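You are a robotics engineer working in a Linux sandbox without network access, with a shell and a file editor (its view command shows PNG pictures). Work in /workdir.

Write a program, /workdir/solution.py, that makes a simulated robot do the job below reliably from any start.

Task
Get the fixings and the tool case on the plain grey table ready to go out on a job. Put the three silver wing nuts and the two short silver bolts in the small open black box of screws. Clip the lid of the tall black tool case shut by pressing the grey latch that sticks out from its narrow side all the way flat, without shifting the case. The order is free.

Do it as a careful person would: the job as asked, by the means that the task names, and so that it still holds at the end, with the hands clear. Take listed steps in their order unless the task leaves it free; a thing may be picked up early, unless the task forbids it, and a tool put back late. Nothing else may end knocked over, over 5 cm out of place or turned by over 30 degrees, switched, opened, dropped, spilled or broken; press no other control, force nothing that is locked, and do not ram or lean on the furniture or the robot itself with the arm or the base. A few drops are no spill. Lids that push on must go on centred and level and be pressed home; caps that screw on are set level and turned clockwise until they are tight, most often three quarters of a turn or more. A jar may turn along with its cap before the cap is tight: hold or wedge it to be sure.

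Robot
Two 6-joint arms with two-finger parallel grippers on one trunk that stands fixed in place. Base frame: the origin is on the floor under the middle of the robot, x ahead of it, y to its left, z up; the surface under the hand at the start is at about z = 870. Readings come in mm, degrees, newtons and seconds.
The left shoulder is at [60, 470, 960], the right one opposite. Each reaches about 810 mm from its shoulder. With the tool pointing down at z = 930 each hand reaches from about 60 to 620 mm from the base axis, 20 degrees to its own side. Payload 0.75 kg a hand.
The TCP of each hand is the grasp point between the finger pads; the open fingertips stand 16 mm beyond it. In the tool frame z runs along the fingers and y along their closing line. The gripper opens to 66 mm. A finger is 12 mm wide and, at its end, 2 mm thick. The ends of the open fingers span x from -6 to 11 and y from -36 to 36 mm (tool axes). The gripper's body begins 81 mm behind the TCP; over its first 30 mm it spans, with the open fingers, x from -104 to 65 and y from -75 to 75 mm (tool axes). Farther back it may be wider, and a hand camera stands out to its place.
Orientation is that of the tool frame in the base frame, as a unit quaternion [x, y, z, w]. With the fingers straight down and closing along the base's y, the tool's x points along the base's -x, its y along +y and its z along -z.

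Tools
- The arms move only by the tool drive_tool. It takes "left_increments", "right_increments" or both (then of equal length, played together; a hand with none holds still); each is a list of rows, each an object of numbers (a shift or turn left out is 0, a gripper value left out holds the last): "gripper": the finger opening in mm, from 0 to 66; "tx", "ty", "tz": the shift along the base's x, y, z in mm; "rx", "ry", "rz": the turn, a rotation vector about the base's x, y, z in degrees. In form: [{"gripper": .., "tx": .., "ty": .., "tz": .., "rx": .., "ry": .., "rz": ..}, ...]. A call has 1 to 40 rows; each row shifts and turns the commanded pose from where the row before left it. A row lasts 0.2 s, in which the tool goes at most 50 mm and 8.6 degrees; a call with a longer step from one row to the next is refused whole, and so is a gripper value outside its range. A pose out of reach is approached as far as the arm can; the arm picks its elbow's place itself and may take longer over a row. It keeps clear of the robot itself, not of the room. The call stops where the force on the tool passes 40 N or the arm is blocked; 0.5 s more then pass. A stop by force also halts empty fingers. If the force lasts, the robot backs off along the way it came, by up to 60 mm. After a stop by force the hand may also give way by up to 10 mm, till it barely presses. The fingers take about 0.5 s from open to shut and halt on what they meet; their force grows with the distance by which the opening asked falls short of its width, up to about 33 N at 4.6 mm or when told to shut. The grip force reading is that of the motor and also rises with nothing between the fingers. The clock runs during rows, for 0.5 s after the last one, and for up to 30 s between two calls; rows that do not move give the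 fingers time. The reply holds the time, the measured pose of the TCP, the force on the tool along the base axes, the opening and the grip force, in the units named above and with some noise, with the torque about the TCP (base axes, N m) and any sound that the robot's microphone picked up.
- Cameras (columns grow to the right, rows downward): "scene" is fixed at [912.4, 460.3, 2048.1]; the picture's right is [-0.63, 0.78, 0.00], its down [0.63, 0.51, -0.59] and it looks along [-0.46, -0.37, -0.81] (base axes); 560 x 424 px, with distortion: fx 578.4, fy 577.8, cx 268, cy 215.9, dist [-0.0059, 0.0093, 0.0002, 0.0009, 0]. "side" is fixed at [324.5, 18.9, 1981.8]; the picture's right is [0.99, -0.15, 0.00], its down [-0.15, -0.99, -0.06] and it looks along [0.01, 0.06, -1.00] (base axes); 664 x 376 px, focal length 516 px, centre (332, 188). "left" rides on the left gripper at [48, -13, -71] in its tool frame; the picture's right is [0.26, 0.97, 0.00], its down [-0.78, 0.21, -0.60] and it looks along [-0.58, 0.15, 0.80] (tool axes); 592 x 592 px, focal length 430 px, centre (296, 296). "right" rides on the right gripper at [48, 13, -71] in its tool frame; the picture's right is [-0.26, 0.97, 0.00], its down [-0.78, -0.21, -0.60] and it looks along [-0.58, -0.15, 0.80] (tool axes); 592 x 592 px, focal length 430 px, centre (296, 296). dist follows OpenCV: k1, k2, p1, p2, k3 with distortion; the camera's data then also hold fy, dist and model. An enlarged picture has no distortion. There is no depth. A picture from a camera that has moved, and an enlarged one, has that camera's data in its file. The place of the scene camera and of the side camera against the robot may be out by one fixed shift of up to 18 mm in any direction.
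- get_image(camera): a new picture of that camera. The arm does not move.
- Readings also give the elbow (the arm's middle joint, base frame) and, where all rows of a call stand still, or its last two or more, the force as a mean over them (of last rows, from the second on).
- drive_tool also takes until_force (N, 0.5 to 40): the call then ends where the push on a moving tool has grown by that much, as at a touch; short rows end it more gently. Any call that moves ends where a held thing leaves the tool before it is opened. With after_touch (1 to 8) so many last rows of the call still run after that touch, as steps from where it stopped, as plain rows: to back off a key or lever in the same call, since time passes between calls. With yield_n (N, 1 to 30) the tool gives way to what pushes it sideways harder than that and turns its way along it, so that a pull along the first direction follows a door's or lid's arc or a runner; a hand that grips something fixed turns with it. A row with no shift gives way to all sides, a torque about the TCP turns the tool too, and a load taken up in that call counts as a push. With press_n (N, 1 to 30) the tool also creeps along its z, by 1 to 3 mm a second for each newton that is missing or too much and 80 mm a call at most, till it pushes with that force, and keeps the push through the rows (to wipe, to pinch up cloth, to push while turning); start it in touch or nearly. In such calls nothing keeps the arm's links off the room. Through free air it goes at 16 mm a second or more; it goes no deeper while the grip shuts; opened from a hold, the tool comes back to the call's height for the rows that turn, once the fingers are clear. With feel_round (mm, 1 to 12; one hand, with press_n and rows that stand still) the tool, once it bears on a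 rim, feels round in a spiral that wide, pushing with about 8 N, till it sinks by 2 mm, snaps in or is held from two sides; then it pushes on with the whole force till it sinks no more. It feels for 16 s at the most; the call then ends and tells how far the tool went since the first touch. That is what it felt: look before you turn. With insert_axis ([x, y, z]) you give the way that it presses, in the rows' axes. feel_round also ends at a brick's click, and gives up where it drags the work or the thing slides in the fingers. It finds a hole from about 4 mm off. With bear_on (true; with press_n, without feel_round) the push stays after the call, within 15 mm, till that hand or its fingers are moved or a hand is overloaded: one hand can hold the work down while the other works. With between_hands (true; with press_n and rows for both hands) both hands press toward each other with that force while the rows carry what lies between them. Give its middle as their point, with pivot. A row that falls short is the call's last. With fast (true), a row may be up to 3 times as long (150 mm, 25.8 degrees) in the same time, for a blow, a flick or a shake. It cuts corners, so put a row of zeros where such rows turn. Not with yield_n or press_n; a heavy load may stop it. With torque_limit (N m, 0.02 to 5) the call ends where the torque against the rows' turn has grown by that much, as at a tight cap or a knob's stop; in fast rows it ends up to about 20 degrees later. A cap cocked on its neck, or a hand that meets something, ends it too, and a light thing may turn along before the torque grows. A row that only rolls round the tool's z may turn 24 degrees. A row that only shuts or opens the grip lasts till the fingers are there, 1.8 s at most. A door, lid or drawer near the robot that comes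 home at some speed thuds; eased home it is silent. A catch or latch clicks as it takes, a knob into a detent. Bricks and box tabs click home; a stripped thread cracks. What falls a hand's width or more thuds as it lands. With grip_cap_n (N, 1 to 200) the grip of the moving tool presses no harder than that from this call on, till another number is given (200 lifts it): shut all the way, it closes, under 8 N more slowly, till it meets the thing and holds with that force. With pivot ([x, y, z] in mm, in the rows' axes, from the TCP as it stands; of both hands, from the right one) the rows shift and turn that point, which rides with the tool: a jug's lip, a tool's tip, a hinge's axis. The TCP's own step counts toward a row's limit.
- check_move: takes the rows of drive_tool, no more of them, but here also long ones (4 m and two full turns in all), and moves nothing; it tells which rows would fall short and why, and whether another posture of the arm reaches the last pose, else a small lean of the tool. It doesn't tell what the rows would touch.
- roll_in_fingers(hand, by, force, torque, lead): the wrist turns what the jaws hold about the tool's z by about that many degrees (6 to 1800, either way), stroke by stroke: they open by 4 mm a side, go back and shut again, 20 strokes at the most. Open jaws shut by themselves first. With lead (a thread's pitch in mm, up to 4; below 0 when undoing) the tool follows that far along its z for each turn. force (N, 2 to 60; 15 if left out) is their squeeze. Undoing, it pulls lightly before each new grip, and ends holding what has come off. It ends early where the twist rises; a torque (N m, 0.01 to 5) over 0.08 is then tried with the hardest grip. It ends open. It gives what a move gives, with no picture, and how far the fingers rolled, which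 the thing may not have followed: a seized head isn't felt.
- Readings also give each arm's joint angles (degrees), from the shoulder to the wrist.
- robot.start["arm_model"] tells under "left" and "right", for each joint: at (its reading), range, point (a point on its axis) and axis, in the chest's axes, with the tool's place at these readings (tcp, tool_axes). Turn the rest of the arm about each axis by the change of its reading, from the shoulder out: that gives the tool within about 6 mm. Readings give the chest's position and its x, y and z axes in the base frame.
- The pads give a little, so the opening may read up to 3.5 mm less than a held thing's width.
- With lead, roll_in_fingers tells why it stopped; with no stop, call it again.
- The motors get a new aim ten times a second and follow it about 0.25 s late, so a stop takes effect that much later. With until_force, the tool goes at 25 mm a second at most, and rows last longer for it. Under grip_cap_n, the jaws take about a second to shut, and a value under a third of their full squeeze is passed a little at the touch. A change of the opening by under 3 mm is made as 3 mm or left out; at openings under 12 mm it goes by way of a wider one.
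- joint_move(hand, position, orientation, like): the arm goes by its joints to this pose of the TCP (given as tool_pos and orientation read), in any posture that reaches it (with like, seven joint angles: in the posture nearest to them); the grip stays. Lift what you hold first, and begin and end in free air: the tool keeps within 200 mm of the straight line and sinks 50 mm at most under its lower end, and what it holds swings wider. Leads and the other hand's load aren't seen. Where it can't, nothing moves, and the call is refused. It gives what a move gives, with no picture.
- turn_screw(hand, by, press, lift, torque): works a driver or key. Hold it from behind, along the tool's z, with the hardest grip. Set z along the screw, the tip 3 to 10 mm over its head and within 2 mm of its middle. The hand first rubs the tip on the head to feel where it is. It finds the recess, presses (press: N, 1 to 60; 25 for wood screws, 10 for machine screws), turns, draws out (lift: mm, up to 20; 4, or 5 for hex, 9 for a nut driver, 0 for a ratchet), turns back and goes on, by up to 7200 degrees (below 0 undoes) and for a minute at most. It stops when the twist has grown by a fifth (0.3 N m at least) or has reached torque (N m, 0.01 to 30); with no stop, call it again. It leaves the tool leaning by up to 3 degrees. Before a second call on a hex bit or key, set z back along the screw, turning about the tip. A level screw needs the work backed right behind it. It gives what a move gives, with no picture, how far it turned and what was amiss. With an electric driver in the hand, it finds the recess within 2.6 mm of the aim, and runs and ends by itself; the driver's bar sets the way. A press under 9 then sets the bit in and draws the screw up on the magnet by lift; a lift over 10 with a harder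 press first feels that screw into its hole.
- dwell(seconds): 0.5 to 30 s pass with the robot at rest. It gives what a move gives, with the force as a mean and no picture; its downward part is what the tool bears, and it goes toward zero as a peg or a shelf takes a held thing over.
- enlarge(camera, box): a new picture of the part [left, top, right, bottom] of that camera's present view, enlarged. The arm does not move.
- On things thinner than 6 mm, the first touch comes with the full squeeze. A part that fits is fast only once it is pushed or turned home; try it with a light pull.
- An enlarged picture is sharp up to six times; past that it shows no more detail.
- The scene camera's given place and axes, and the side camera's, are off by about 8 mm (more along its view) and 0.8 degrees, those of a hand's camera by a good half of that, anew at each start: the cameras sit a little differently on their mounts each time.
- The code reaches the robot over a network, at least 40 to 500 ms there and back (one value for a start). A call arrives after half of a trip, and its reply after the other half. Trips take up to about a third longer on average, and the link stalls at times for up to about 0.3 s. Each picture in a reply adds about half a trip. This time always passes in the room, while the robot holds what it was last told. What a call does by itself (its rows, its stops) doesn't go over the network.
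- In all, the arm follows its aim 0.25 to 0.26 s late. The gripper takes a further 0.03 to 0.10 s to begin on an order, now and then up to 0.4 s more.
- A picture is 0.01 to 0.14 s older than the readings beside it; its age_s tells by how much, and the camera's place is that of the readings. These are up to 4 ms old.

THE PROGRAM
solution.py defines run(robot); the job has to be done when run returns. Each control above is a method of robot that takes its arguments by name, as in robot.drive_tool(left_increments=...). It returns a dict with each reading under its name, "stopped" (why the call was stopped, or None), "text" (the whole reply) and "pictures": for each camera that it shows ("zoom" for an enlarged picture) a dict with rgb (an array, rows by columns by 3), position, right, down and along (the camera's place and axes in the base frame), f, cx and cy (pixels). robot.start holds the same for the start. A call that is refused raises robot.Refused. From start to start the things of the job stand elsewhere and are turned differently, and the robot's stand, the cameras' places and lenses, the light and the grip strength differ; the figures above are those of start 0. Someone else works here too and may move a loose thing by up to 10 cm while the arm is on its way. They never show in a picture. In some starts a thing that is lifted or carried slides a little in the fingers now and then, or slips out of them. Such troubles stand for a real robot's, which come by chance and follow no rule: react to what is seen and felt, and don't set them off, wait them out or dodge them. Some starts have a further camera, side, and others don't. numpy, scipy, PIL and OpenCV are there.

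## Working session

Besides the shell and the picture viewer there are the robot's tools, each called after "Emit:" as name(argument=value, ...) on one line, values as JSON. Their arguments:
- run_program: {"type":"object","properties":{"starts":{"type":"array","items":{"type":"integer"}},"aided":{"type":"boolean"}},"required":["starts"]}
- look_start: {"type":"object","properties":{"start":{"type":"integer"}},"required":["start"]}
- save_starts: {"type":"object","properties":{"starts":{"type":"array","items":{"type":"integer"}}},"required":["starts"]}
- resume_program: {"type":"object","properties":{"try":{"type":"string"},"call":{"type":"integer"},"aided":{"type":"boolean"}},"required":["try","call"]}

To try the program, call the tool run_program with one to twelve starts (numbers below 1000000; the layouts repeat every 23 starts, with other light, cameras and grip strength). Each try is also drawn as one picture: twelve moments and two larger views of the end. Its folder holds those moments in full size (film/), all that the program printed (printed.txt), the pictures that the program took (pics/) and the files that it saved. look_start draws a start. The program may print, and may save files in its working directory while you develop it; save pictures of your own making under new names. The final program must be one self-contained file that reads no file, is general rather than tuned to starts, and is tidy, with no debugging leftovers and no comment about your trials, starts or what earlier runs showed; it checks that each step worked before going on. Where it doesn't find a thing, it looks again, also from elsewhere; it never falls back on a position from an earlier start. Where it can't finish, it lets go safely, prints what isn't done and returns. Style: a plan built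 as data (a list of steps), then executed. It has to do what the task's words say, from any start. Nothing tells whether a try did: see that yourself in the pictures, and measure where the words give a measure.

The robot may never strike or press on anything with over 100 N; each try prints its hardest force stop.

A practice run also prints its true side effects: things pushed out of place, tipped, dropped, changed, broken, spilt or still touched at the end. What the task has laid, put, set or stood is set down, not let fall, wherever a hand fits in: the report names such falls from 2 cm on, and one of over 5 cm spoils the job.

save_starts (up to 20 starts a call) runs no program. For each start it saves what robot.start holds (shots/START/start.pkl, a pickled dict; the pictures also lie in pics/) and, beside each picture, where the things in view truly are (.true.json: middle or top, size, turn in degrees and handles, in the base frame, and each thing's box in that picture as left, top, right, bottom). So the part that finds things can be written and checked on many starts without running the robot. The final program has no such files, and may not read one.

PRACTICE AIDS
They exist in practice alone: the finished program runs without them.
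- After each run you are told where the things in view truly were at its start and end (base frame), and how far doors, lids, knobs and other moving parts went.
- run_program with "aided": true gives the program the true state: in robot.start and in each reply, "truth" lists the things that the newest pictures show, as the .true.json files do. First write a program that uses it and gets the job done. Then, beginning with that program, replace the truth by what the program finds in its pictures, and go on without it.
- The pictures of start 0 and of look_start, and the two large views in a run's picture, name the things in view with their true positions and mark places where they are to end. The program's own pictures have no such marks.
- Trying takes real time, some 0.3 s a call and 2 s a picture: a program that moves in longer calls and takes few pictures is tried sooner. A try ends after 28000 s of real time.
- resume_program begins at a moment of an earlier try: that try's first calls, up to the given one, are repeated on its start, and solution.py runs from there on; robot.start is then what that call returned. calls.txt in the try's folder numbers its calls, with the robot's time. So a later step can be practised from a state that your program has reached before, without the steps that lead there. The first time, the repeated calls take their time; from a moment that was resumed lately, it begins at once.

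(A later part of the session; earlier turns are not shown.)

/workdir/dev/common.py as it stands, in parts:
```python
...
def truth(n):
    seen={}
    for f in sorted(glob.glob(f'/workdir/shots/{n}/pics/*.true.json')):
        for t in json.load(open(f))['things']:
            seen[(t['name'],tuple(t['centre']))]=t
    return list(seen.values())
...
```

```bash
cd /workdir/dev; cat src/40_calib.py src/50_case.py
```

```text
# ---------------------------------------------------------------- calibration

def features(view, chart):
    """Features of the view on the chart: their places there, their rays and their descriptions."""
    free = cv2.erode(chart.draw(view, view.free), np.ones((15, 15), np.uint8)) > 0.99
    light = np.log(chart.draw(view, cv2.GaussianBlur(view.grey, (0, 0), 0.6)) + 20)
    detail = light - cv2.GaussianBlur(light, (0, 0), 8)
    image = np.uint8(128 + 127 * detail / np.sqrt(detail ** 2 + 0.1))
    sift = cv2.SIFT_create(contrastThreshold=0.015)
    points = {point.pt: point for point in sift.detect(image, free.astype(np.uint8))}.values()
    points = sorted(points, key=lambda point: -point.response)[:1500]
    for point in points:
        point.angle = 0
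    points, looks = sift.compute(image, points)
    places = chart.at(np.reshape([point.pt for point in points], (-1, 2)) - 0.25)
    return places, view.rays(places), looks


def matched_rays(views, chart):
    """Features that pairs of views share: the views' numbers, and the rays in their cameras' axes."""
    found, matches = [features(view, chart) for view in views], []
    for i, j in itertools.combinations(range(len(views)), 2):
        (places, rays, looks), (other_places, other_rays, other_looks) = found[i], found[j]
        if min(len(places), len(other_places)) > 2:
            unlike = cdist(looks, other_looks) + 1e3 * (cdist(places, other_places) > 110)
            best, second = np.partition(unlike, 1)[:, :2].T
            partner = unlike.argmin(1)
            good = (best < 0.75 * np.minimum(second, 400)) & (unlike.argmin(0)[partner] == np.arange(len(best)))
            matches += [np.r_[i, j, a, b] for a, b in zip(rays[good], other_rays[partner[good]])]
    matches = np.reshape(matches, (-1, 8))
    return matches[:, 0].astype(int), matches[:, 1].astype(int), matches[:, 2:5], matches[:, 5:]


def fingertip_corners(opening):
    return np.array([[FINGERTIP_CORNER, sign * opening / 2, FINGERTIP[2]] for sign in (-1, 1)])


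def fingertip_pixels(hand, views):
    """Where the fingertips' near corners show.  The fingers are what stays dark in every view."""
    lightest = cv2.GaussianBlur(np.sort([view.grey for view in views], 0)[-2], (0, 0), 0.7)
    corners, zoom, half, pixels = fingertip_corners(views[0].opening), 4, 50, []
    for corner in corners:
        guess = hand.in_picture(corner, np.zeros(6))
        behind = hand.in_picture(corner + [[2, 4 * np.sign(corner[1]), -12], [-10, 0, 0]], np.zeros(6)) - guess
        outward = -(behind / length(behind)[:, None]).sum(0)
        left, top = np.round(guess).astype(int) - half
        patch = cv2.resize(lightest[top:top + 2 * half, left:left + 2 * half], None, fx=zoom, fy=zoom)
        dark = patch < (np.percentile(patch, 2) + np.percentile(patch, 75)) / 2
        labels, _ = ndimage.label(dark)
        rows, columns = np.nonzero(labels == 1 + np.argmax(np.bincount(labels[dark])[1:]))
        farthest = np.argmax(columns * outward[0] + rows * outward[1])
        pixels.append((np.array([columns[farthest], rows[farthest]]) + 0.5) / zoom - 0.5 + [left, top])
    return np.array(pixels)


def calibrate(hand, views, chart):
    """Fit the joints' offsets and the camera's mount so that matched rays meet and the fingertips fit."""
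    first, second, first_rays, second_rays = matched_rays(views, chart)
    corners, corner_pixels = fingertip_corners(views[0].opening), fingertip_pixels(hand, views)
    doubt = np.r_[JOINT_DOUBT, MOUNT_DOUBT]

    def misses(values):
        offsets, error = np.split(values * doubt, 2)
        places, axes = map(np.array, zip(*[hand.camera_pose(view, offsets, error) for view in views]))
        a, b = np.einsum("ni,nij->nj", first_rays, axes[first]), np.einsum("ni,nij->nj", second_rays, axes[second])
        base = places[second] - places[first]
        lines = np.c_[np.einsum("nij,nj->ni", axes[second, :2], np.cross(base, a)),
                      np.einsum("nij,nj->ni", axes[first, :2], np.cross(base, b))]
        rays = views[0].focal[0] * (np.cross(base, a) * b).sum(1) / (length(lines) + 1e-9)
        return np.r_[rays, (hand.in_picture(corners, error) - corner_pixels).ravel(), values]

    values, count = np.zeros(12), len(first)
    for spread in np.geomspace(12, 0.6, 16):
        now = misses(values)
        slopes = np.array([(misses(values + 1e-3 * unit) - now) / 1e-3 for unit in np.eye(12)]).T
        weights = np.r_[0.7 / (1 + (now[:count] / spread) ** 2) / max(spread, 1), np.full(4, 1.5), np.ones(12)]
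        values = values - np.linalg.lstsq(slopes * weights[:, None], now * weights, rcond=None)[0]
    now = np.abs(misses(values))
    if DEBUG: print(count, (now[:count] < 1).sum(), np.median(now[:count][now[:count]<2]).round(2), now[count:count+4], np.bincount(np.r_[first[now[:count]<1], second[now[:count]<1]]), 'sd', np.sqrt(np.diag(np.linalg.inv((slopes * weights[:, None]).T @ (slopes * weights[:, None]))))*doubt/np.r_[[DEG]*9,1,1,1])
    if (now[:count] < 1).sum() < 60 or now[count:count + 4].max() > 4:
        raise Trouble("the hand camera could not be calibrated")
    hand.offsets, hand.mount_error = np.split(values * doubt, 2)
    for view in views:
        hand.correct(view)


# ---------------------------------------------------------------- finding the case

def blackness(view, blur):
    """1 where the picture is as black as the case's sides, -1 where it is lighter, 0 on the fingers."""
    dark, light = np.percentile(view.grey[view.free > 0], [2, 85])
    margin = (dark + 0.2 * (light - dark) - cv2.GaussianBlur(view.grey, (0, 0), 0.8)) / (0.08 * (light - dark))
    return cv2.GaussianBlur(np.clip(margin, -1, 1).astype(np.float32) * view.free, (0, 0), blur)


def cover(view, image, points, areas):
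    """The sum of the image over the pixels that tiles facing the camera would cover."""
    sight = view.position - points
    facing = np.maximum((sight * areas).sum(-1), 0)
    depth = np.maximum(-sight @ view.axes[2], 20.0)
    return (view.sample(image, points) * facing * view.focal[0] ** 2 / depth ** 3).sum(-1)


def case_fit(case, views, images, spacing):
    """How black the pictures are where the case's sides would show, the grey latch left out."""
    body = case.block(CASE_SIZE)
    sides, (plate, areas) = body.sides(spacing), case.plate().sides(spacing / 2.5)
    outward, score = level(case.yaw), 0.0
    for view, image in zip(views, images):
        sight = plate - view.position
        onward = (CASE_SIZE[0] / 2 - (plate - case.foot) @ outward) / np.minimum(sight @ outward, -1.0)
        hides = np.clip(1 - body.distance(plate + onward[:, None] * sight) / 2, 0, 1)
        score += cover(view, image, *sides) - cover(view, image, plate, areas * hides[:, None])
    return score


def refine_case(case, views, stages=((6.0, 10.0, 12.0), (2.0, 5.0, 3.0))):
    """The best fit near this one, and its score.  A stage holds the blur, the tiles' size and the first step."""
    def moved(step):
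        yaw = case.yaw + step[2] / 150
        foot = case.at([LATCH_PIVOT[0] + step[0], step[1], 0]) - LATCH_PIVOT[0] * level(yaw)
        return Case(foot, yaw, np.clip(case.opening + step[3] / 50, -5 * DEG, LATCH_WIDEST))

    for blur, spacing, reach in stages:
        images = [blackness(view, blur) for view in views]
        case = max((Case(case.foot, case.yaw, angle) for angle in np.arange(2, 80, 12) * DEG),
                   key=lambda tried: case_fit(tried, views, images, spacing))
        best = optimize.minimize(lambda step: -case_fit(moved(step), views, images, spacing),
                                 np.zeros(4), method="Nelder-Mead",
                                 options=dict(initial_simplex=reach * np.eye(5, 4, -1), xatol=reach / 20, fatol=10))
        case = moved(best.x)
    return case, -best.fun


def spot_case(views, table):
    """Search the pictures for the case, anywhere within the arms' reach."""
    images = [blackness(view, 3.0) for view in views]
    feet = grid(np.arange(250, 800, 25), np.arange(-600, 601, 25), [table])
    seeds = []
    for yaw in np.arange(0, 180, 10) * DEG:
        points, areas = Case(np.zeros(3), yaw).block(CASE_SIZE).sides(35.0)
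        scores = sum(cover(view, image, feet[:, None] + points, areas) for view, image in zip(views, images))
        foot = feet[scores.argmax()]
        seeds.append((scores.max(), Case(foot, wrap(yaw + np.pi * (level(yaw) @ foot > 0)))))
    seeds = [max(seeds[first:first + 6], key=lambda seed: seed[0])[1] for first in (0, 6, 12)]
    case, score = max((refine_case(seed, views, [(3.0, 10.0, 12.0)]) for seed in seeds), key=lambda fit: fit[1])
    if score < 0.01 * images[0].size:
        raise Trouble("the tool case was not seen")
    return case


def measure_latch(case, views):
    """The case, shifted and with its latch turned so that the latch's face fits the pictures; or None."""
    half = LATCH_PLATE[1] / 2
    along = np.linspace(-0.8, 0.8, 12)
    edge = np.vstack([grid(along, [1], [-1, 1]), grid([-1, 1], [1], along)]) * half * [1, -1, 1]
    outward = np.vstack([grid(0 * along, [0], [-1, 1]), grid([-1, 1], [0], 0 * along)])

    def moved(step):
        return Case(case.at(step[:3]), case.yaw, step[3] / 50)

    def misfit(step, images, gap):
        plate = moved(step).plate()
        points = plate.centre + np.array([edge - gap * outward, edge + gap * outward]) @ turn(2, plate.yaw).T
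        return sum(view.sample(image, points).mean(1) @ [1, -1] for view, image in zip(views, images))

    seeds = [np.array([0, 0, 0, 50 * angle]) for angle in np.arange(0, 80, 15) * DEG]
    for blur, gap in ((6.0, 4.0), (1.5, 1.0)):
        images = [blackness(view, blur) for view in views]
        fits = [optimize.minimize(misfit, seed, (images, gap), "Nelder-Mead",
                                  options=dict(initial_simplex=seed + gap * np.eye(5, 4, -1))) for seed in seeds]
        best = min(fits, key=lambda fit: fit.fun)
        seeds = [best.x]
    if DEBUG: print(best.x, best.fun)
    return moved(best.x * [1, 1, 0, 1]) if best.fun < -0.6 * len(views) and length(best.x[:3]) < 25 else None
```

```bash
cd /workdir/dev; cat src/60_things.py src/70_plan.py; cat devtail.py exp_full.py logs.py
```

```text
# ---------------------------------------------------------------- finding the box and the parts

def soften(image, spread):
    return cv2.GaussianBlur(image.astype(np.float32), (0, 0), spread)


def narrow_light(image, chart):
    """What stands out light in spots and lines of a few millimetres' width."""
    width = 2 * int(3.5 / chart.pitch) + 1
    return cv2.morphologyEx(image, cv2.MORPH_TOPHAT, np.ones((width, width), np.uint8))


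def unhidden(view, blocks):
    """The view's free pixels, less those that show one of the blocks."""
    free = view.free.copy()
    for block in blocks:
        points = block.sides(25.0)[0]
        corners = block.centre + grid(*[[-0.5, 0.5]] * 3) * block.size @ turn(2, block.yaw).T
        points = np.vstack([points, corners])
        points = points[(points - view.position) @ view.axes[2] > 30]
        if len(points) > 2:
            cv2.fillConvexPoly(free, cv2.convexHull(np.round(view.project(points)).astype(np.int32)), 0.0)
    return free


def rim_points(box, spacing=4.0):
    """Points along the four sides of the box's rim, a side to a row."""
    along = np.linspace(-0.42, 0.42, int(BOX_RIM[0] / spacing))
    sides = [grid(along, [-0.5]), grid(along, [0.5]), grid([-0.5], along), grid([0.5], along)]
    return box.at(np.concatenate([np.array(sides) * BOX_RIM, np.full((4, len(along), 1), BOX_HEIGHT)], -1))


def rim_light(views, chart):
    """How much each place at the rim's height looks like a thin, pale, yellowish line; and where it is seen."""
    lights = sightings = 0
    for view in views:
        rgb = chart.draw(view, view.rgb, BOX_HEIGHT).astype(np.float32)
        line = narrow_light(np.log(soften(1.5 * rgb[..., 1] - 0.5 * rgb[..., 2], 0.5).clip(0) + 15), chart)
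        seen = chart.draw(view, view.free, BOX_HEIGHT) > 0.99
        lights += soften(np.minimum(line, 0.5) * 2 * seen, 1 / chart.pitch)
        sightings += soften(seen, 1 / chart.pitch)
    return lights / np.maximum(sightings, 1) - 0.12 * np.minimum(sightings, 1), np.minimum(sightings, 1)


def refine_box(box, views):
    """The box fitted to the part of its rim that the views show; None if it does not stand about there."""
    chart = Chart(box.foot, 75, 0.7)
    light, seen = rim_light(views, chart)

    def moved(step):
        return Thing(box.at([step[0], step[1], 0]), box.yaw + step[2] / 50)

    def misfit(step):
        return -values_at(light, chart, rim_points(moved(step))).mean()

    step = min(grid(np.arange(-6, 7, 1.5), np.arange(-6, 7, 1.5), [-2, 0, 2]), key=misfit)
    step = optimize.minimize(misfit, step, method="Nelder-Mead",
                             options=dict(initial_simplex=step + np.eye(4, 3, -1), xatol=0.1)).x
    shine, shown = (values_at(image, chart, rim_points(moved(step))).mean(1) for image in (light, seen))
    if DEBUG: print('box', step, (shine / np.maximum(shown, 0.25) * 100), shown * 100)
    sides = (shine > 0.1 * np.maximum(shown, 0.25)).reshape(2, 2)
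    return moved(step) if sides.any(1).all() and sides.sum() >= min((shown > 0.25).sum(), 3) else None


def find_box(views, chart):
    """The box, found by its pale rim anywhere on the chart, or None."""
    light, size = rim_light(views, chart)[0], 2 * int(BOX_RIM[0] * 0.6 / chart.pitch) + 1
    fits = []
    for yaw in np.arange(0, 180, 3) * DEG:
        sides = []
        for side in rim_points(Thing(np.zeros(3), yaw), 2.0):
            kernel = np.zeros((size, size), np.float32)
            columns, rows = np.round(side[:, :2] / chart.pitch + size // 2).astype(int).T
            np.add.at(kernel, (rows, columns), 1 / len(side))
            sides.append(cv2.filter2D(light, -1, kernel, borderType=cv2.BORDER_CONSTANT))
        scores = np.sort(sides, 0)[:3].mean(0)
        fits.append((scores.max(), Thing(chart.at(np.unravel_index(scores.argmax(), scores.shape)[::-1]), yaw)))
    return refine_box(max(fits, key=lambda fit: fit[0])[1], views)


def contrast(view, free, chart, rise):
    """How much lighter than its surroundings each place at this height is; and where it is seen."""
    grey = chart.draw(view, view.grey, rise)
    seen = cv2.erode(chart.draw(view, free, rise), np.ones((3, 3), np.uint8)) > 0.99
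    if seen.any():
        grey[~seen] = np.median(grey[seen])
    ground = cv2.medianBlur(grey.astype(np.uint8), 2 * int(14 / chart.pitch) + 1).astype(np.float32)
    return np.log((grey + 15) / (ground + 15)) * seen, seen.astype(np.float32)


def table_rise(views, chart):
    """How far above the chart the views' patterns agree best: that is where the table's top lies."""
    patterns = []
    for view in views:
        light = np.log(view.grey + 15)
        detail = soften(light, 1.0) - soften(light, 4.0)
        patterns.append(detail / np.sqrt(soften(detail ** 2, 6.0) + 1e-4) * view.free)

    def discord(rise):
        drawn = np.array([chart.draw(view, pattern, rise) for view, pattern in zip(views, patterns)])
        return (drawn ** 2).sum() - (drawn.sum(0) ** 2).sum()

    coarse = min(np.arange(-39.0, 40.0, 3.0), key=discord)
    return optimize.minimize_scalar(discord, bounds=(coarse - 3, coarse + 3), options=dict(xatol=0.2)).x


def values_at(image, chart, points):
    pixels = np.moveaxis(chart.pixels(points), -1, 0)[::-1]
    return ndimage.map_coordinates(image, pixels, order=1)


def peaks(scores, chart, least):
    """The scores that are the highest within a part's reach and pass the least, with their places."""
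    rows, columns = np.nonzero((scores > least) & (scores == ndimage.maximum_filter(scores, int(24 / chart.pitch))))
    return list(zip(scores[rows, columns], chart.at(np.c_[columns, rows])))


def steepness(view, chart):
    sight = view.position - chart.at(grid(*[np.arange(chart.size)] * 2)[:, ::-1])
    return (sight[:, 2] / length(sight)).reshape(chart.size, chart.size).astype(np.float32)


def find_nuts(views, frees, chart):
    """Wing nuts that stand upright: a light ring round a dark hole, with a light wing to either side."""
    steps = np.arange(-int(8.5 / chart.pitch), int(8.5 / chart.pitch) + 1) * chart.pitch
    radius = np.hypot(steps, steps[:, None])
    disc = np.float32(radius < 8.5)
    ring = soften(np.select([radius < NUT_HOLE, radius < NUT_HUB], [-1.0, 1.0], -0.2), 0.6 / chart.pitch)
    ring = (ring - ring[disc > 0].mean()) * disc
    ring /= np.linalg.norm(ring)
    glints, votes, weights = [], 0, 0
    for view, free in zip(views, frees):
        light, seen = contrast(view, free, chart, NUT_HUB_HEIGHT)
        light = soften(light, 0.5 / chart.pitch)
        spread = cv2.filter2D(light ** 2, -1, disc) - cv2.filter2D(light, -1, disc) ** 2 / disc.sum()
        weight = cv2.erode(seen, np.uint8(radius < NUT_HUB)) * steepness(view, chart) ** 4
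        votes += weight * cv2.filter2D(light, -1, ring) / np.sqrt(spread + 0.06 ** 2 * disc.sum())
        weights += weight
        glints.append(soften(narrow_light(light, chart), 0.8 / chart.pitch))
    nuts, yaws = [], np.arange(0, 360, 2) * DEG
    for score, foot in peaks(votes / np.maximum(weights, 0.15), chart, 0.42):
        tips, shine = foot + NUT_WING * level(yaws) + NUT_WING_HEIGHT * UP, 0
        for view, glint in zip(views, glints):
            above = view.position[2] - foot[2]
            drawn = view.position + (tips - view.position) * (above - NUT_HUB_HEIGHT) / (above - NUT_WING_HEIGHT)
            on_ring = length((drawn - foot)[:, :2]) < NUT_HUB + 2
            shine += np.where(on_ring, 0.08, np.minimum(values_at(glint, chart, drawn), 0.3))
        shine = np.sqrt(shine + 0.02).reshape(2, -1).sum(0)
        nuts.append(Part(foot, yaws[ndimage.gaussian_filter1d(shine, 2, mode="wrap").argmax()], score, True))
    return nuts


def find_bars(views, frees, chart):
    """Bolts, and nuts that lie on their side: short streaks of light and shade on plain ground."""
    layers, glints = [], []
    for view, free in zip(views, frees):
        light, seen = contrast(view, free, chart, BOLT_HEIGHT)
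        light, unseen = soften(light, 0.4 / chart.pitch), (seen < 1) | (steepness(view, chart) < 0.3)
        layers.append(np.ma.array(soften(np.minimum(np.abs(light), 0.2) / 0.2, 1.3 / chart.pitch), mask=unseen))
        glints.append(np.ma.array(np.clip(light - 0.06, 0, 0.2) / 0.2, mask=unseen))
    fused, glint = np.ma.median(np.ma.stack(layers), 0), np.ma.stack(glints).mean(0).filled(0)
    busy, beside = fused.filled(0), fused.filled(0.3)
    beyond = ndimage.maximum_filter(fused.filled(0.5), int(7 / chart.pitch))
    rows, columns = np.nonzero(busy > 0.25)
    places = chart.at(np.c_[columns, rows])
    probes = [(busy, grid(np.linspace(-12, 12, 5), [0], [0])), (beyond, grid([-27, 27], [0], [0])),
              (beside, grid([-12, 0, 12], [-13, 13], [0]))]
    scores, turns = np.zeros((2,) + busy.shape)
    for yaw in np.arange(0, 180, 6) * DEG:
        shaft, ends, sides = (values_at(image, chart, places + (offsets @ turn(2, yaw).T)[:, None])
                              for image, offsets in probes)
        score = (shaft.min(0) + shaft.mean(0)) / 2 - ends.mean(0) - sides.mean(0)
        better = score > scores[rows, columns]
        scores[rows[better], columns[better]], turns[rows[better], columns[better]] = score[better], yaw
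    bars, spots = [], grid(np.arange(-22, 23), np.arange(-8, 9), [0]).reshape(45, 17, 3)
    for score, foot in peaks(scores, chart, FAINT_SCORE):
        bar = Part(foot, values_at(turns, chart, foot[None])[0], score)
        for _ in range(3):
            weights = np.clip(values_at(busy, chart, bar.at(spots)) - 0.2, 1e-6, 0.15)
            middles, filled = weights @ spots[0, :, 1] / weights.sum(1), np.minimum(weights.sum(1), 0.6)
            slope, side = np.polyfit(spots[:, 0, 0], middles, 1, w=filled)
            bar = Part(bar.at([filled @ spots[:, 0, 0] / filled.sum(), side, 0]), bar.yaw + slope, score)
        bar.score *= min(values_at(glint, chart, bar.at(spots[5:-5, 4:-4])).mean() / 0.08, 1)
        if bar.score > FAINT_SCORE:
            bars.append(bar)
    return bars


def find_parts(views, chart, blocks):
    """The wing nuts and bolts that the views show on the chart, the surest first."""
    frees = [unhidden(view, blocks) for view in views]
    parts = []
    for found in (find_nuts(views, frees, chart), find_bars(views, frees, chart)):
        for part in sorted(found, key=lambda part: -part.score):
            if all(length(part.foot - other.foot) > (20 if other.upright_nut else 12) for other in parts):
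                parts.append(part)
    return parts


# ---------------------------------------------------------------- planning

# Kinds of grasp: their cost, the fingers' turn from the part's long way (degrees), their opening, the
# height at which they cross the part, their gap to the table, and the widest skew and lean (degrees).
NUT_GRASPS = [(0, 0, 35.0, 4.5, 0.0, 40, 9), (6, 90, 50.0, 13.0, 5.0, 20, 9)]
BAR_GRASPS = [(0, 0, 30.0, 3.5, 0.0, 20, 6), (10, 90, 50.0, 3.5, 0.0, 16, 3)]


def first_clear(hand, joints, costs, blocks, margin):
    """The number of the cheapest posture that is comfortable and clear of the blocks, or None."""
    usable = np.flatnonzero(hand.comfortable(joints) & np.isfinite(costs))
    usable = usable[np.argsort(costs[usable])]
    for first in range(0, len(usable), 50):
        batch = usable[first:first + 50]
        clear = batch[hand.clearance(joints[batch], blocks, WIDE_OPEN) > margin]
        if len(clear):
            return clear[0]
    return None


def viewpoint(hand, blocks, target, heading, tilt, distance, margin, over_fingers):
    """A posture near the wished one that has the target in the picture's middle, or over the fingers."""
    changes = grid(np.arange(-120, 121, 15) * DEG, np.arange(-30, 41, 10) * DEG, [0.8, 1.0, 1.2, 1.5, 1.9])
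    axes = attitude(heading + changes[:, 0], tilt + changes[:, 1])
    place, camera_axes = hand.camera_in_tool(hand.mount_error)
    sights = distance * changes[:, 2:] * (axes @ ([0, -0.42 * over_fingers, 1] @ camera_axes))
    joints = hand.inverse(target - sights - axes @ place, axes)
    costs = length(np.c_[changes[:, 0], 2 * changes[:, 1], 2 * np.log(changes[:, 2])])
    rays = target - np.linspace(0, 1, 30)[:, None, None] * sights
    for block in blocks:
        if block.distance(target) > 1:
            costs[block.distance(rays).min(0) < 0] = np.inf
    best = first_clear(hand, joints, costs, blocks, margin)
    if best is None:
        raise Trouble("there is no place to look from")
    return joints[best]


def route(hand, goal, blocks, margin, opening, held):
    """Joint vectors that lead to the goal and keep clear of the blocks."""
    start, shares = hand.joints, np.linspace(0, 1, 15)[:, None, None]
    ends = hand.clearance(np.array([start, goal]), blocks, opening, held)
    needed = np.minimum(margin, np.r_[ends[0] + 40 * shares.ravel(), ends[1] + 40 * shares.ravel()[::-1]] - 2)

    def shortfall(vias):
        joints = np.concatenate([start + shares * (vias - start), vias + shares * (goal - vias)])
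        return np.maximum(needed[:, None] - hand.clearance(joints, blocks, opening, held), 0).max(0)

    if shortfall((start + goal)[None] / 2)[0] == 0:
        return [goal]
    places, axes = hand.forward(np.linspace(start, goal, 5))
    lifts = grid([-140, -70, 0], [-70, 0, 70, 140], [0, 60, 130]) * [1, np.sign(hand.shoulder[1]), 1]
    vias = hand.inverse(places + lifts[:, None], np.broadcast_to(axes, (len(lifts), 5, 3, 3))).reshape(-1, 6)
    vias = vias[hand.comfortable(vias)]
    vias = vias[np.argsort(length(vias - start) + length(vias - goal))]
    for first in range(0, len(vias), 10):
        clear = np.flatnonzero(shortfall(vias[first:first + 10]) == 0)
        if len(clear):
            return [vias[first + clear[0]], goal]
    raise Trouble("there is no clear way for the arm")


@dataclass
class Approach:
    """A straight way in along the tool's axis, which ends with the fingertips at a point."""
    tip: np.ndarray
    axes: np.ndarray
    opening: float
    cost: float = np.inf

    def above(self, height):
        """The point on the way in that lies this much higher than its end."""
        return self.tip + height * self.axes[..., 2] / self.axes[..., 2, 2:]


def plan_sweep(hand, case, press):
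    """Points that take the shut fingertips in beside the latch and round its arc, and the tool's axes."""
    angles = np.linspace(LATCH_WIDEST + 8 * DEG if case.opening > 25 * DEG else 40 * DEG, 0, 17)
    tips = np.array([case.on_latch(angle, LATCH_PRESS_RADIUS, LATCH_TOUCH - press) for angle in angles])
    tips = np.vstack([tips[0] + 50 * level(case.yaw), tips])
    choices = grid(np.arange(-20, 51, 5) * DEG, np.arange(45, 91, 5) * DEG)
    axes = attitude(case.yaw + np.pi + choices[:, 0], choices[:, 1])
    sweeps = hand.tip_joints(tips, axes[:, None])
    costs = length(choices - [22 * DEG, 70 * DEG]) + np.maximum(hand.reach(sweeps).max(1) - 540, 0) / 100
    costs[~hand.comfortable(sweeps).all(1) | (hand.clearance(sweeps[:, -1], case.blocks()[:2], 0.0) < 4)] = np.inf
    if not np.isfinite(costs.min()):
        raise Trouble("the latch is out of reach")
    return tips, axes[costs.argmin()]


def cheapest(hand, ways, costs, blocks, held=NOTHING):
    """Of many approaches, the one that best combines a low cost with room to the blocks."""
    joints = np.array([hand.tip_joints(ways.above(height), ways.axes) for height in (0.0, 32.0, CARRY_HEIGHT)])
    costs = costs + np.maximum(hand.reach(joints).max(0) - 540, 0) / 25 + length(joints[-1] - hand.joints) / 10
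    usable = np.flatnonzero(hand.comfortable(joints).all(0) & np.isfinite(costs))
    usable = usable[np.argsort(costs[usable])]
    best = Approach(ways.tip[0], ways.axes[0], ways.opening)
    for first in range(0, len(usable), 200):
        batch = usable[first:first + 200]
        if costs[batch[0]] + 4 > best.cost:
            break
        clear = hand.clearance(joints[:, batch], blocks, ways.opening, held).min(0)
        totals = np.where(clear > 1, costs[batch] + 30 / np.clip(clear - 0.5, 0.5, 25), np.inf)
        if totals.min() < best.cost:
            number = batch[totals.argmin()]
            best = Approach(ways.tip[number], ways.axes[number], ways.opening, totals.min())
    return best


def plan_grasp(hand, part, blocks):
    """An approach that ends with the open fingers at the part's sides, or else at its ends."""
    grasps = []
    for cost, facing, opening, height, gap, widest_skew, widest_lean in NUT_GRASPS if part.upright_nut else BAR_GRASPS:
        flip, skew, tilt, lean = grid([facing, facing + 180], np.linspace(-widest_skew, widest_skew, 9),
                                      np.arange(-45, 49, 3), np.linspace(-widest_lean, widest_lean, 7)).T
        axes = attitude(part.yaw + (flip + skew) * DEG, tilt * DEG, lean * DEG)
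        lowest = ((finger_points(opening) - FINGERTIP) @ axes[:, 2].T).min(0)
        tips = Approach(part.at([0, 0, height]), axes, opening).above(gap - lowest[:, None] - height)
        costs = cost + 3 * (skew / widest_skew) ** 2 + (tilt / 25) ** 2 + 3 * np.abs(lean / widest_lean)
        costs[((hand.body - FINGERTIP) @ axes[:, 2].T).min(0) - lowest < 8] = np.inf
        grasps.append(cheapest(hand, Approach(tips, axes, opening), costs, blocks))
    grasp = min(grasps, key=lambda way: way.cost)
    if np.isinf(grasp.cost):
        raise Trouble("the hand finds no way to the part")
    return grasp


def held_points(grasp, part):
    """The corners of the gripped part in the tool's frame."""
    return (part.at(grid([-21, 21], [-5, 5], [0, 15])) - grasp.tip) @ grasp.axes + FINGERTIP


def plan_release(hand, box, held, opening, stowed, blocks):
    """An approach that ends with the held part low in the box, beside or on the ones stowed before."""
    slot, heap = 16 * (stowed % 3 - 1), min(6 + 2 * stowed, 14)
    heading, skew, tilt, lean, along, gap = grid(np.arange(0, 360, 90), [-12, 0, 12], np.arange(-25, 26, 5),
                                                 np.arange(-21, 22, 7), [-16, 0, 16], [0, 7, 15]).T
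    axes = attitude(box.yaw + (heading + skew) * DEG, tilt * DEG, lean * DEG)
    mouths = box.at(np.c_[along, np.zeros_like(along), np.full_like(along, BOX_HEIGHT - 6)])
    lowest = ((np.vstack([held, finger_points(opening)]) - FINGERTIP) @ axes[:, 2].T).min(0)
    tips = Approach(mouths, axes, opening).above((BOX_FLOOR + heap + gap - lowest - BOX_HEIGHT + 6)[:, None])
    costs = (skew / 10) ** 2 + (tilt / 20) ** 2 + (lean / 15) ** 2 + np.abs(along - slot) / 8 + (gap / 3) ** 2
    walls = [Block(box.at(np.r_[side * (BOX_RIM / 2 + 20), BOX_HEIGHT / 2]),
                   np.r_[np.where(side, 40, BOX_RIM + 80), BOX_HEIGHT + 8], box.yaw)
             for side in np.array([[1, 0], [-1, 0], [0, 1], [0, -1]])]
    release = cheapest(hand, Approach(tips, axes, opening), costs, walls + blocks, held)
    if np.isinf(release.cost):
        raise Trouble("the hand finds no way into the box")
    return release
import pickle, traceback
LOG=[]; OUT=open('dbg.txt','w')
np.set_printoptions(precision=1,suppress=True,linewidth=200)
def say(*a): print(*a,file=OUT,flush=True)
class Proxy:
    def __init__(s,robot): s.r=robot; s.start=robot.start; s.Refused=robot.Refused; LOG.append(('start',{},robot.start)); s.n=0
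    def __getattr__(s,name):
        def f(**k):
            r=getattr(s.r,name)(**k); s.n+=1
            q=dict(r); q['pictures']={c:dict(p,rgb=cv2.imencode('.png',p['rgb'])[1]) for c,p in r.get('pictures',{}).items()}
            LOG.append((name,k,q))
            if 't' in r:
                h='right' if 'right_increments' in k and 'left_increments' not in k else 'left'
                extra=[l for l in r['text'].split('\n') if not l.startswith(('t:','left_','right_','chest','left joints','right joints','truth'))]
                say(' ',s.n,h[0],'t%.0f'%r['t'],len(k.get(h+'_increments',[])),{a:b for a,b in k.items() if 'increments' not in a} or '',r[h+'_tool_pos'],'F',r[h+'_wrist_force'],'w',r[h+'_gripper_width'],r[h+'_gripper_force'],r['stopped'] or '',extra or '')
            else: say(' ',s.n,name,k)
            return r
        return f
def note(key,value): LOG.append(('note',key,value))
def save(): pickle.dump(LOG,open('log.pkl','wb'))
def ang(a): return 'h%4.0f t%3.0f l%3.0f'%(bearing(a[:,1])/DEG-90,wrap(np.arctan2(-a[2,0],-(a[2,2]**2+a[2,1]**2)**.5)*-1+np.pi)/DEG,np.arctan2(a[2,1],-a[2,2])/DEG)
def short(x):
    if isinstance(x,Approach): return 'way %s %s'%(x.tip,ang(x.axes))
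    if isinstance(x,Part): return '%s%s y%.0f s%.2f'%('N' if x.upright_nut else 'B',x.foot[:2],x.yaw/DEG,x.score)
    if isinstance(x,Case): return 'case %s y%.1f o%.1f'%(x.foot,x.yaw/DEG,x.opening/DEG)
    if isinstance(x,Thing): return 'thing %s y%.1f'%(x.foot[:2],x.yaw/DEG)
    if isinstance(x,list): return '['+', '.join(short(y) for y in x)+']'
    return str(x)
def traced(f,name):
    def g(*a,**k):
        try: r=f(*a,**k)
        except Trouble as e: say('!!',name,e); raise
        say('>>',name,short(r)); return r
    return g
for _n in ('spot_case','measure_latch','find_box','refine_box','find_parts','plan_grasp','plan_release','table_rise'): globals()[_n]=traced(globals()[_n],_n)
def moved(f,name):
    def g(s,tip,axes,*a,**k):
        r=f(s,tip,axes,*a,**k); say('   ',name,tip,'err',s.tip-tip,'' if r is None else 'short %.1f'%r); return r
    return g
Hand.go=moved(Hand.go,'go'); Hand.ease=moved(Hand.ease,'ease')
_look=Hand.look
def look(s):
    v=_look(s); note('cal',(s.offsets.copy(),s.mount_error.copy())); return v
Hand.look=look
def stepped(step):
    f=step.action
    def g(job,attempt):
        say('== STEP',step.what,attempt)
        try: return f(job,attempt)
        except (Trouble,job.robot.Refused) as e: say('== TROUBLE',e); print('T:',step.what[:14],attempt,str(e)[:60]); raise
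    step.action=g
for _s in PLAN: stepped(_s)
_run=run
def run(robot):
    try: _run(Proxy(robot))
    except Exception: say(traceback.format_exc()); print('EXC',traceback.format_exc()[-300:])
    finally: save()
from draw import *
import sol
class Stub:
    def __init__(s,start): s.start=start
def read(run):
    L=pickle.load(open(f'/workdir/runs/{run}/log.pkl','rb'))
    for name,k,r in L[1:]:
        if name!='note':
            for p in r.get('pictures',{}).values():
                if p['rgb'].ndim<3: p['rgb']=cv2.imdecode(p['rgb'],1)
    return L
def hand_views(run,side='left'):
    L=read(run); h=Hand(Stub(L[0][2]),side); V=[]
    for i,(name,k,r) in enumerate(L[1:]):
        if name=='note': continue
        if 't' in r: h.take(r)
        if side in r.get('pictures',{}): V.append(h.correct(HandView(r['pictures'][side],h.read_joints,h.opening)))
    return h,V
def number(run): return int(run.split('start')[1])
def calibrated(run):
    from fake import true_case
    h,V=hand_views(run); f=f'/workdir/runs/{run}/cal.pkl'
    if os.path.exists(f): h.offsets,h.mount_error=pickle.load(open(f,'rb')); [h.correct(v) for v in V]
    else:
        W=[v for v in V if v.opening>60][:9]
        calibrate(h,W,Chart(true_case(number(run)).at([330,-120,0]),420,0.8)); pickle.dump((h.offsets,h.mount_error),open(f,'wb')); [h.correct(v) for v in V]
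    return h,V
def runs(prefix): return [r for r in sorted(os.listdir('/workdir/runs')) if r.startswith(tuple(prefix.split(',')))]
np.set_printoptions(precision=1,suppress=True,linewidth=200)
def all_views(run):
    "call number -> corrected view (with the calibration the program had at the end)"
    L=read(run); h=Hand(Stub(L[0][2]),'left'); V={}; n=0
    cal=[r for name,k,r in L[1:] if name=='note' and k=='cal'][-1]; h.offsets,h.mount_error=cal
    for name,k,r in L[1:]:
        if name=='note': continue
        n+=1
        if 't' in r: h.take(r)
        if 'left' in r.get('pictures',{}): V[n]=h.correct(HandView(r['pictures']['left'],h.read_joints,h.opening))
    return h,V
import re
def nums(s): return [float(x) for x in re.findall(r'-?\d+\.?\d*',s)]
def job_of(run):
    "Job with the case and first box that the run measured"
    T=open(f'/workdir/runs/{run}/dbg.txt').read().split('\n'); j=Job(None)
    c=nums([l for l in T if l.startswith('>> measure_latch case')][0]); j.case=Case(np.array(c[:3]),c[3]*DEG,0.); j.table=c[2]
    b=nums([l for l in T if l.startswith('>> find_box thing')][0]); j.box=Thing(np.array(b[:2]+[j.table]),b[2]*DEG)
    return j
```

```bash
cd /workdir/dev; sed -i 's/sed -e .s\/stopped in row/sed -e "s\/ \\[.stops so far.*\/\/" -e '"'"'s\/stopped in row/' brief.sh; cat brief.sh; ls ../runs/012_start20; W=210 ./brief.sh 012_start20 "STEP survey" "STEP put part 5" | grep -v "^  [0-9]* l t" | head -120
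```

```text
#!/bin/bash
# brief.sh RUN [from-pattern] : compact view of dbg.txt
grep -v -e "w 6[56]\.[0-9]" /workdir/runs/$1/dbg.txt | sed -n "/${2:-STEP put}/,/${3:-STEP draw}/p" | sed -e "s/ \[.stops so far.*//" -e 's/stopped in row \([0-9]*\).*/STOP\1/' -e "s/{'until_force': 24.0}/UF/" -e "s/ get_image {'camera': 'left'}/ IMG/" | awk '/IMG/{img=img" "$1;next} {if(img!=""){print "img"img; img=""} print}' | cut -c1-${W:-190}
calls.txt
dbg.txt
film
film.png
log.pkl
pics
printed.txt
solution.py
== STEP survey the table 0
img 5 7 9 11 13 15 17 19 21 23
>> table_rise -0.1608014549738812
>> refine_box thing [435.2  54.8] y38.0
>> find_box thing [435.2  54.8] y38.0
>> find_parts [N[523.4 191.7] y86 s0.86, N[354.4 381.7] y140 s0.85, N[533.4 125.7] y162 s0.81, B[697.3 -59.5] y2 s0.77, B[317.3 139.1] y171 s0.64, B[346.7 258.5] y9 s0.53, B[676.1 -57.2] y165 s0.49, B[553.1 219
== STEP press the latch flat 0
    go [ 541.6   31.  1069.8] err [-1.6  0.3  4. ] 
    go [ 473.6  -19.1 1072.3] err [ 0.4 -1.1  0.3] 
    go [ 473.5   40.9 1069.8] err [-5.5 -8.3 -1.8] 
img 32 34
>> measure_latch case [ 470.4 -196.1  869.8] y90.0 o-3.8
== STEP put part 1 of 5 in the box 0
>> plan_grasp way [523.6 191.1 872.7] h -83 t 18 l  3
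img 36
>> find_parts [N[523.4 192.2] y88 s0.87, B[565.  241.7] y20 s0.68, B[559.5 137.5] y-3 s0.34]
    go [518.5 209.7 929.7] err [ 0.1 -0.1  0.3] 
    go [521.3 199.9 898.7] err [ 0.3 -0.2 -1. ] 
    ease [523.6 191.6 872.7] err [-1.  -0.4 -0.2] short -0.2
    go [516.  218.6 957.7] err [-0.6 -0.  -8.7] 
>> plan_release way [419.1  38.7 892.9] h-246 t-10 l 14
img 43
>> refine_box thing [432.3  54.9] y37.7
    go [426.2  56.7 958.9] err [ -0.3  -1.4 -20.6] 
    go [424.1  52.9 944.9] err [ 0.2  0.1 -0.4] 
    ease [420.5  46.4 920.9] err [-1.  -0.3  1.2] short 0.9
    ease [416.3  38.9 892.9] err [-0.6 -0.6 -2.2] short -2.4
    go [429.1  61.8 977.9] err [-0.2  0.7 -8.5] 
== STEP put part 2 of 5 in the box 0
>> plan_grasp way [354.4 381.7 869.8] h-220 t  0 l  0
img 52
>> find_parts [N[353.9 381.2] y140 s0.94]
    go [353.9 381.2 926.8] err [-0.7  1.8  3.2] 
    go [353.9 381.2 895.8] err [-1.1  1.9 -2.5] 
    ease [353.9 381.2 869.8] err [-2.4  1.1 -0.2] short -0.0
    go [353.9 381.2 954.8] err [-0.3 -1.5  4.5] 
>> plan_release way [436.4  52.2 883.7] h-244 t -5 l  0
img 59
>> refine_box thing [432.6  55.7] y37.7
    go [431.3  58.4 949.7] err [ 2.  -1.2  2.7] 
    go [431.8  57.3 935.7] err [-0.5 -0.9 -3.7] 
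    ease [432.7  55.4 911.7] err [-1.  -0.9 -3.1] short -3.1
    ease [433.8  53.2 883.7] err [-0.4  0.1 -7.8] short -7.7
    go [430.6  59.9 968.7] err [ -1.9   0.7 -14. ] 
    go [430.6  59.9 968.7] err [0.9 0.3 3.5] 
== STEP put part 3 of 5 in the box 0
>> plan_grasp way [534.3 125.4 872. ] h -18 t 21 l  0
img 68
>> find_parts [N[534.4 126.7] y162 s0.92, B[552.   86.3] y100 s0.75, B[585.5 139.4] y83 s0.51, B[550.1 164.4] y94 s0.34, B[570.4 144.8] y-3 s0.25]
    go [514.5 133.2 929. ] err [1.8 2.6 5.6] 
    go [525.8 129.5 898. ] err [0.3 1.1 0.9] 
    ease [535.3 126.4 872. ] err [0.7 0.7 0.1] short -0.0
    go [504.3 136.5 957. ] err [-0.3  2.4 -7.7] 
>> plan_release way [453.4  66.1 897. ] h-217 t-10 l-14
img 75
>> refine_box thing [433.1  56.6] y37.5
    go [431.7  62.7 963. ] err [  0.6  -1.7 -14.5] 
    go [435.8  63.8 949. ] err [ 0.2  0.4 -5.3] 
    ease [443.   65.7 925. ] err [-0.1  0.5  0.4] short 0.4
    ease [451.3  68.  897. ] err [-1.6 -0.1 -2.4] short -1.8
    go [426.   61.1 982. ] err [ 1.   1.9 -6.7] 
== STEP put part 4 of 5 in the box 0
>> plan_grasp way [317.3 139.1 869.8] h-189 t  0 l  0
img 84
>> find_parts [B[317.5 138.6] y173 s0.65]
    go [317.5 138.6 926.8] err [0.2 0.3 4.5] 
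    go [317.5 138.6 895.8] err [-0.6  1.2 -2.2] 
    ease [317.5 138.6 869.8] err [-2.2  1.1  0.2] short 0.4
    go [317.5 138.6 954.8] err [-2.2  3.  -7.5] 
>> plan_release way [424.8  42.1 887.1] h-142 t  0 l  7
img 91
>> refine_box None
img 93
img 95
img 97
>> refine_box thing [434.3  55. ] y37.5
>> find_box thing [434.3  55. ] y37.5
>> plan_release way [423.8  42.5 887.1] h  38 t  0 l -7
img 99
>> refine_box thing [433.9  57.6] y37.5
    go [418.5  51.4 953.1] err [ 0.4 -1.   0.8] 
    go [419.5  50.1 939.1] err [ 0.1 -0.9 -1.3] 
    ease [421.3  47.7 915.1] err [ 1.4 -1.1 -2.6] short -2.7
    ease [423.4  45.  887.1] err [-1.6 -0.8 -4.5] short -4.5
    go [417.1  53.3 972.1] err [ 1.6  1.4 -8.6] 
== STEP put part 5 of 5 in the box 0
```

```bash
cd /workdir/dev; W=200 ./brief.sh 012_start20 "STEP put part 5" "STEP draw" | head -90; cat ../runs/012_start20/printed.txt; grep -n "stopped" ../runs/012_start20/dbg.txt | cut -c1-300 | head; python3 -c "
from common import *
for t in truth(20): print(t)
" | cut -c1-200
```

```text
== STEP put part 5 of 5 in the box 0
>> plan_grasp way [346.7 258.5 869.8] h   9 t  0 l  0
  106 l t232 7  [351.1, 263.0, 980.2] F [11.7, -9.0, 1.6] w 29.7 0.1 
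img 107
>> find_parts [B[345.  259.5] y5 s0.65]
  108 l t235 5  [345.0, 267.2, 943.9] F [2.3, 0.2, 8.8] w 29.7 0.0 
    go [345.  259.5 926.8] err [-1.9  2.6  0.7] 
  109 l t237 6  [343.8, 266.1, 909.2] F [2.0, -0.8, 7.3] w 29.7 0.2 
    go [345.  259.5 895.8] err [-3.2  1.7 -3. ] 
  110 l t239 9 UF [343.9, 265.7, 886.3] F [-0.3, -2.2, 21.0] w 28.8 0.0 
    ease [345.  259.5 869.8] err [-3.   1.4  0.1] short 0.6
  111 l t241 2  [344.8, 264.4, 886.2] F [0.9, -3.8, 18.2] w 4.8 33.3 
  112 l t244 9  [343.2, 269.6, 965.6] F [1.9, 0.8, -9.3] w 4.8 32.8 
    go [345.  259.5 954.8] err [-3.9  5.1 -5.6] 
>> plan_release way [436.3  52.4 889.1] h  38 t  0 l -7
  113 l t247 8  [430.8, 70.2, 991.7] F [-18.4, 20.3, -8.7] w 4.8 33.1 
img 114
>> refine_box thing [441.5  63.6] y37.5
  115 l t249 5  [441.1, 74.7, 972.9] F [3.0, -2.7, 6.0] w 4.8 32.9 
    go [438.5  67.4 955.1] err [ 1.4 -0.8  1.6] 
  116 l t250 3  [441.4, 74.4, 953.3] F [2.5, -2.8, 7.1] w 4.8 32.9 
    go [439.6  66.1 941.1] err [ 0.6  0.3 -4. ] 
  117 l t253 9 UF [442.0, 70.8, 927.9] F [3.2, -3.5, 6.7] w 4.8 33.2 
    ease [441.4  63.7 917.1] err [-0.6 -0.9 -5.4] short -5.4
  118 l t256 9 UF [444.0, 67.3, 900.8] F [2.9, -3.9, 5.7] w 4.8 33.0 
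    ease [443.5  61.  889.1] err [-0.8 -1.7 -4.5] short -4.5
  119 l t257 2  [444.0, 67.5, 900.0] F [-0.1, -1.5, 5.4] w 16.7 0.0 
  120 l t260 9  [436.6, 78.5, 975.4] F [0.2, 0.2, -8.8] w 16.7 0.0 
    go [437.1  69.3 974.1] err [ -2.    1.4 -15. ] 
  121 l t261 2  [438.0, 76.9, 991.0] F [0.1, -0.6, -7.9] w 16.7 0.0 
    go [437.1  69.3 974.1] err [-0.3 -0.5  0.7] 
== STEP see that no part is left on the table 0
img 123 125 127 129 131 133 135 137
>> refine_box thing [433.3  54.1] y37.6
>> find_box thing [433.3  54.1] y37.6
>> find_parts [N[353.3 380.9] y140 s0.86, B[699.3 -61.1] y0 s0.84, B[697.2 212.1] y112 s0.54, B[237.2 379.9] y149 s0.45, B[553.6 220.2] y92 s0.42, B[222.  -41.7] y90 s0.41, B[699.3  50.6] y187 s0.34, 
>> plan_grasp way [353.3 380.9 869.8] h -40 t  0 l  0
  138 l t301 9  [351.4, 382.8, 972.9] F [14.0, -4.1, 1.0] w 34.6 0.0 
img 139
>> find_parts [N[353.3 381.9] y140 s0.89]
  140 l t304 4  [350.7, 384.9, 944.4] F [1.6, 0.2, 7.9] w 34.6 0.1 
    go [353.3 381.9 926.8] err [-2.3  1.   1.3] 
  141 l t306 6  [350.9, 384.6, 909.3] F [1.0, -1.9, 7.4] w 34.6 0.1 
    go [353.3 381.9 895.8] err [-2.2  0.8 -2.8] 
  142 l t308 9 UF [351.8, 383.9, 886.1] F [4.4, 1.2, 21.2] w 34.6 0.1 
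    ease [353.3 381.9 869.8] err [-1.4  0.3 -0. ] short 0.1
  143 l t310 2  [351.2, 383.1, 885.8] F [2.9, 0.9, 20.7] w 11.6 33.2 
  144 l t312 9  [351.4, 385.7, 967.6] F [0.8, -1.9, -9.7] w 11.6 33.0 
    go [353.3 381.9 954.8] err [-1.8  1.7 -3.5] 
>> plan_release way [446.1  58.8 892.1] h -54 t 10 l -7
  145 l t316 10  [447.2, 84.3, 991.7] F [-19.8, 17.5, -8.1] w 11.6 33.2 
img 146
>> refine_box thing [434.4  55.7] y37.2
  147 l t318 4  [450.3, 79.3, 976.6] F [3.4, -2.4, 6.8] w 11.6 32.3 
    go [446.7  74.5 958.1] err [ 2.4 -0.9  2.6] 
  148 l t320 4  [447.5, 77.1, 955.5] F [2.9, -2.5, 6.4] w 11.6 33.7 
    go [446.9  71.5 944.1] err [-0.7 -0.  -4.5] 
  149 l t322 8 UF [448.2, 72.3, 932.3] F [2.9, -1.5, 5.5] w 11.6 33.0 
    ease [447.1  66.3 920.1] err [-0.2  0.5 -3.7] short -3.5
  150 l t325 10 UF [448.7, 65.9, 905.2] F [0.2, 0.0, 8.4] w 11.6 32.7 
    ease [447.3  60.3 892.1] err [ 0.1  0.1 -2.8] short -2.7
  151 l t327 2  [448.1, 63.7, 905.1] F [10.6, -8.8, 13.0] w 19.7 0.1 
  152 l t330 10  [446.3, 86.8, 979.1] F [-0.3, -0.7, -8.5] w 21.6 0.0 
    go [446.6  78.6 977.1] err [ -1.9   2.8 -14. ] 
  153 l t331 2  [448.1, 85.3, 993.0] F [0.3, -1.5, -6.9] w 21.6 0.0 
    go [446.6  78.6 977.1] err [0.2 1.  0. ] 
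== TROUBLE a part was still on the table
== STEP see that no part is left on the table 1
img 155 157 159 161 163 165 167 169
>> refine_box thing [434.  55.] y37.0
>> find_box thing [434.  55.] y37.0
>> find_parts [B[699.3 -60.9] y1 s0.81, B[702.8 213.4] y110 s0.58, B[239.2 378.2] y20 s0.44, B[222.9 -45. ] y89 s0.39, B[564.8 248.6] y19 s0.38, B[553.5 221.2] y96 s0.36, B[699.4  51.1] y186 s0.34, B[
== STEP draw the hand back 0
T: see that no pa 0 a part was still on the table
89:  56 l t122 2  [348.2, 388.8, 886.2] F [-0.4, 0.9, -0.1] w 17.4 0.0 stopped in row 1 (left hand): the force on the tool passed its limit at 40 N (the readings are from after the stop); the commanded pose is now the measured one ['stops so far: 1, the hardest at 40 N', 'stopped in row 1 (left hand
{'name': 'wing nut', 'centre': [351.0, 385.0, 880.0], 'size': [38.0, 12.0, 19.0], 'yaw': -40.0, 'tilt': 0, 'foot_top_z': [870.0, 889.0], 'box': [455, 163, 462, 179]}
{'name': 'box of wood screws', 'centre': [431.0, 60.0, 896.0], 'size': [112.0, 72.0, 52.0], 'yaw': 38.0, 'tilt': 0, 'foot_top_z': [870.0, 922.0], 'box': [321, 248, 380, 299]}
{'name': 'wing nut', 'centre': [521.0, 196.0, 880.0], 'size': [38.0, 12.0, 19.0], 'yaw': 87.0, 'tilt': 0, 'foot_top_z': [870.0, 889.0], 'box': [419, 276, 435, 284]}
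{'name': 'wing nut', 'centre': [532.0, 130.0, 880.0], 'size': [38.0, 12.0, 19.0], 'yaw': 163.0, 'tilt': 0, 'foot_top_z': [870.0, 889.0], 'box': [399, 291, 406, 309]}
{'name': 'short hex bolt', 'centre': [347.0, 262.0, 874.0], 'size': [13.0, 11.0, 34.0], 'yaw': -90.0, 'tilt': 95, 'foot_top_z': [865.0, 884.0], 'box': [404, 189, 417, 203]}
{'name': 'short hex bolt', 'centre': [313.0, 142.0, 874.0], 'size': [13.0, 11.0, 34.0], 'yaw': -90.0, 'tilt': 95, 'foot_top_z': [865.0, 884.0], 'box': [353, 202, 362, 217]}
{'name': 'tool case catch', 'centre': [525.0, 5.0, 1070.0], 'handles': [[516.0, 35.0, 1070.0]], 'moves': 'turns', 'axis': [0.0, 0.0, -1.0], 'pivot': [532.0, -24.0, 1070.0], 'now': 70.0, 'shut_open': [
{'name': 'black tool case', 'centre': [445.0, -186.0, 1090.0], 'size': [328.0, 130.0, 441.0], 'yaw': 90.0, 'tilt': 0, 'foot_top_z': [870.0, 1311.0], 'handles': [[450.0, -190.0, 1300.0]], 'box': [72, 2
{'name': 'tool case lid', 'centre': [549.0, -191.0, 1072.0], 'moves': 'turns', 'axis': [0.0, 0.0, -1.0], 'pivot': [511.0, -353.0, 1070.0], 'now': 0.0, 'shut_open': [0.0, 170.0], 'box': [252, 330, 347,
{'name': 'left magnet knob', 'centre': [623.0, -375.0, 921.0], 'handles': [[623.0, -375.0, 925.0]], 'moves': 'turns', 'axis': [0.0, 0.0, -1.0], 'pivot': [623.0, -375.0, 911.0], 'now': 0.0, 'shut_open'
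{'name': 'magnetic board comb', 'centre': [628.0, -457.0, 882.0], 'moves': 'slides', 'axis': [1.0, -0.08, 0.0], 'now': 0.0, 'shut_open': [0.0, 9.0]}
```

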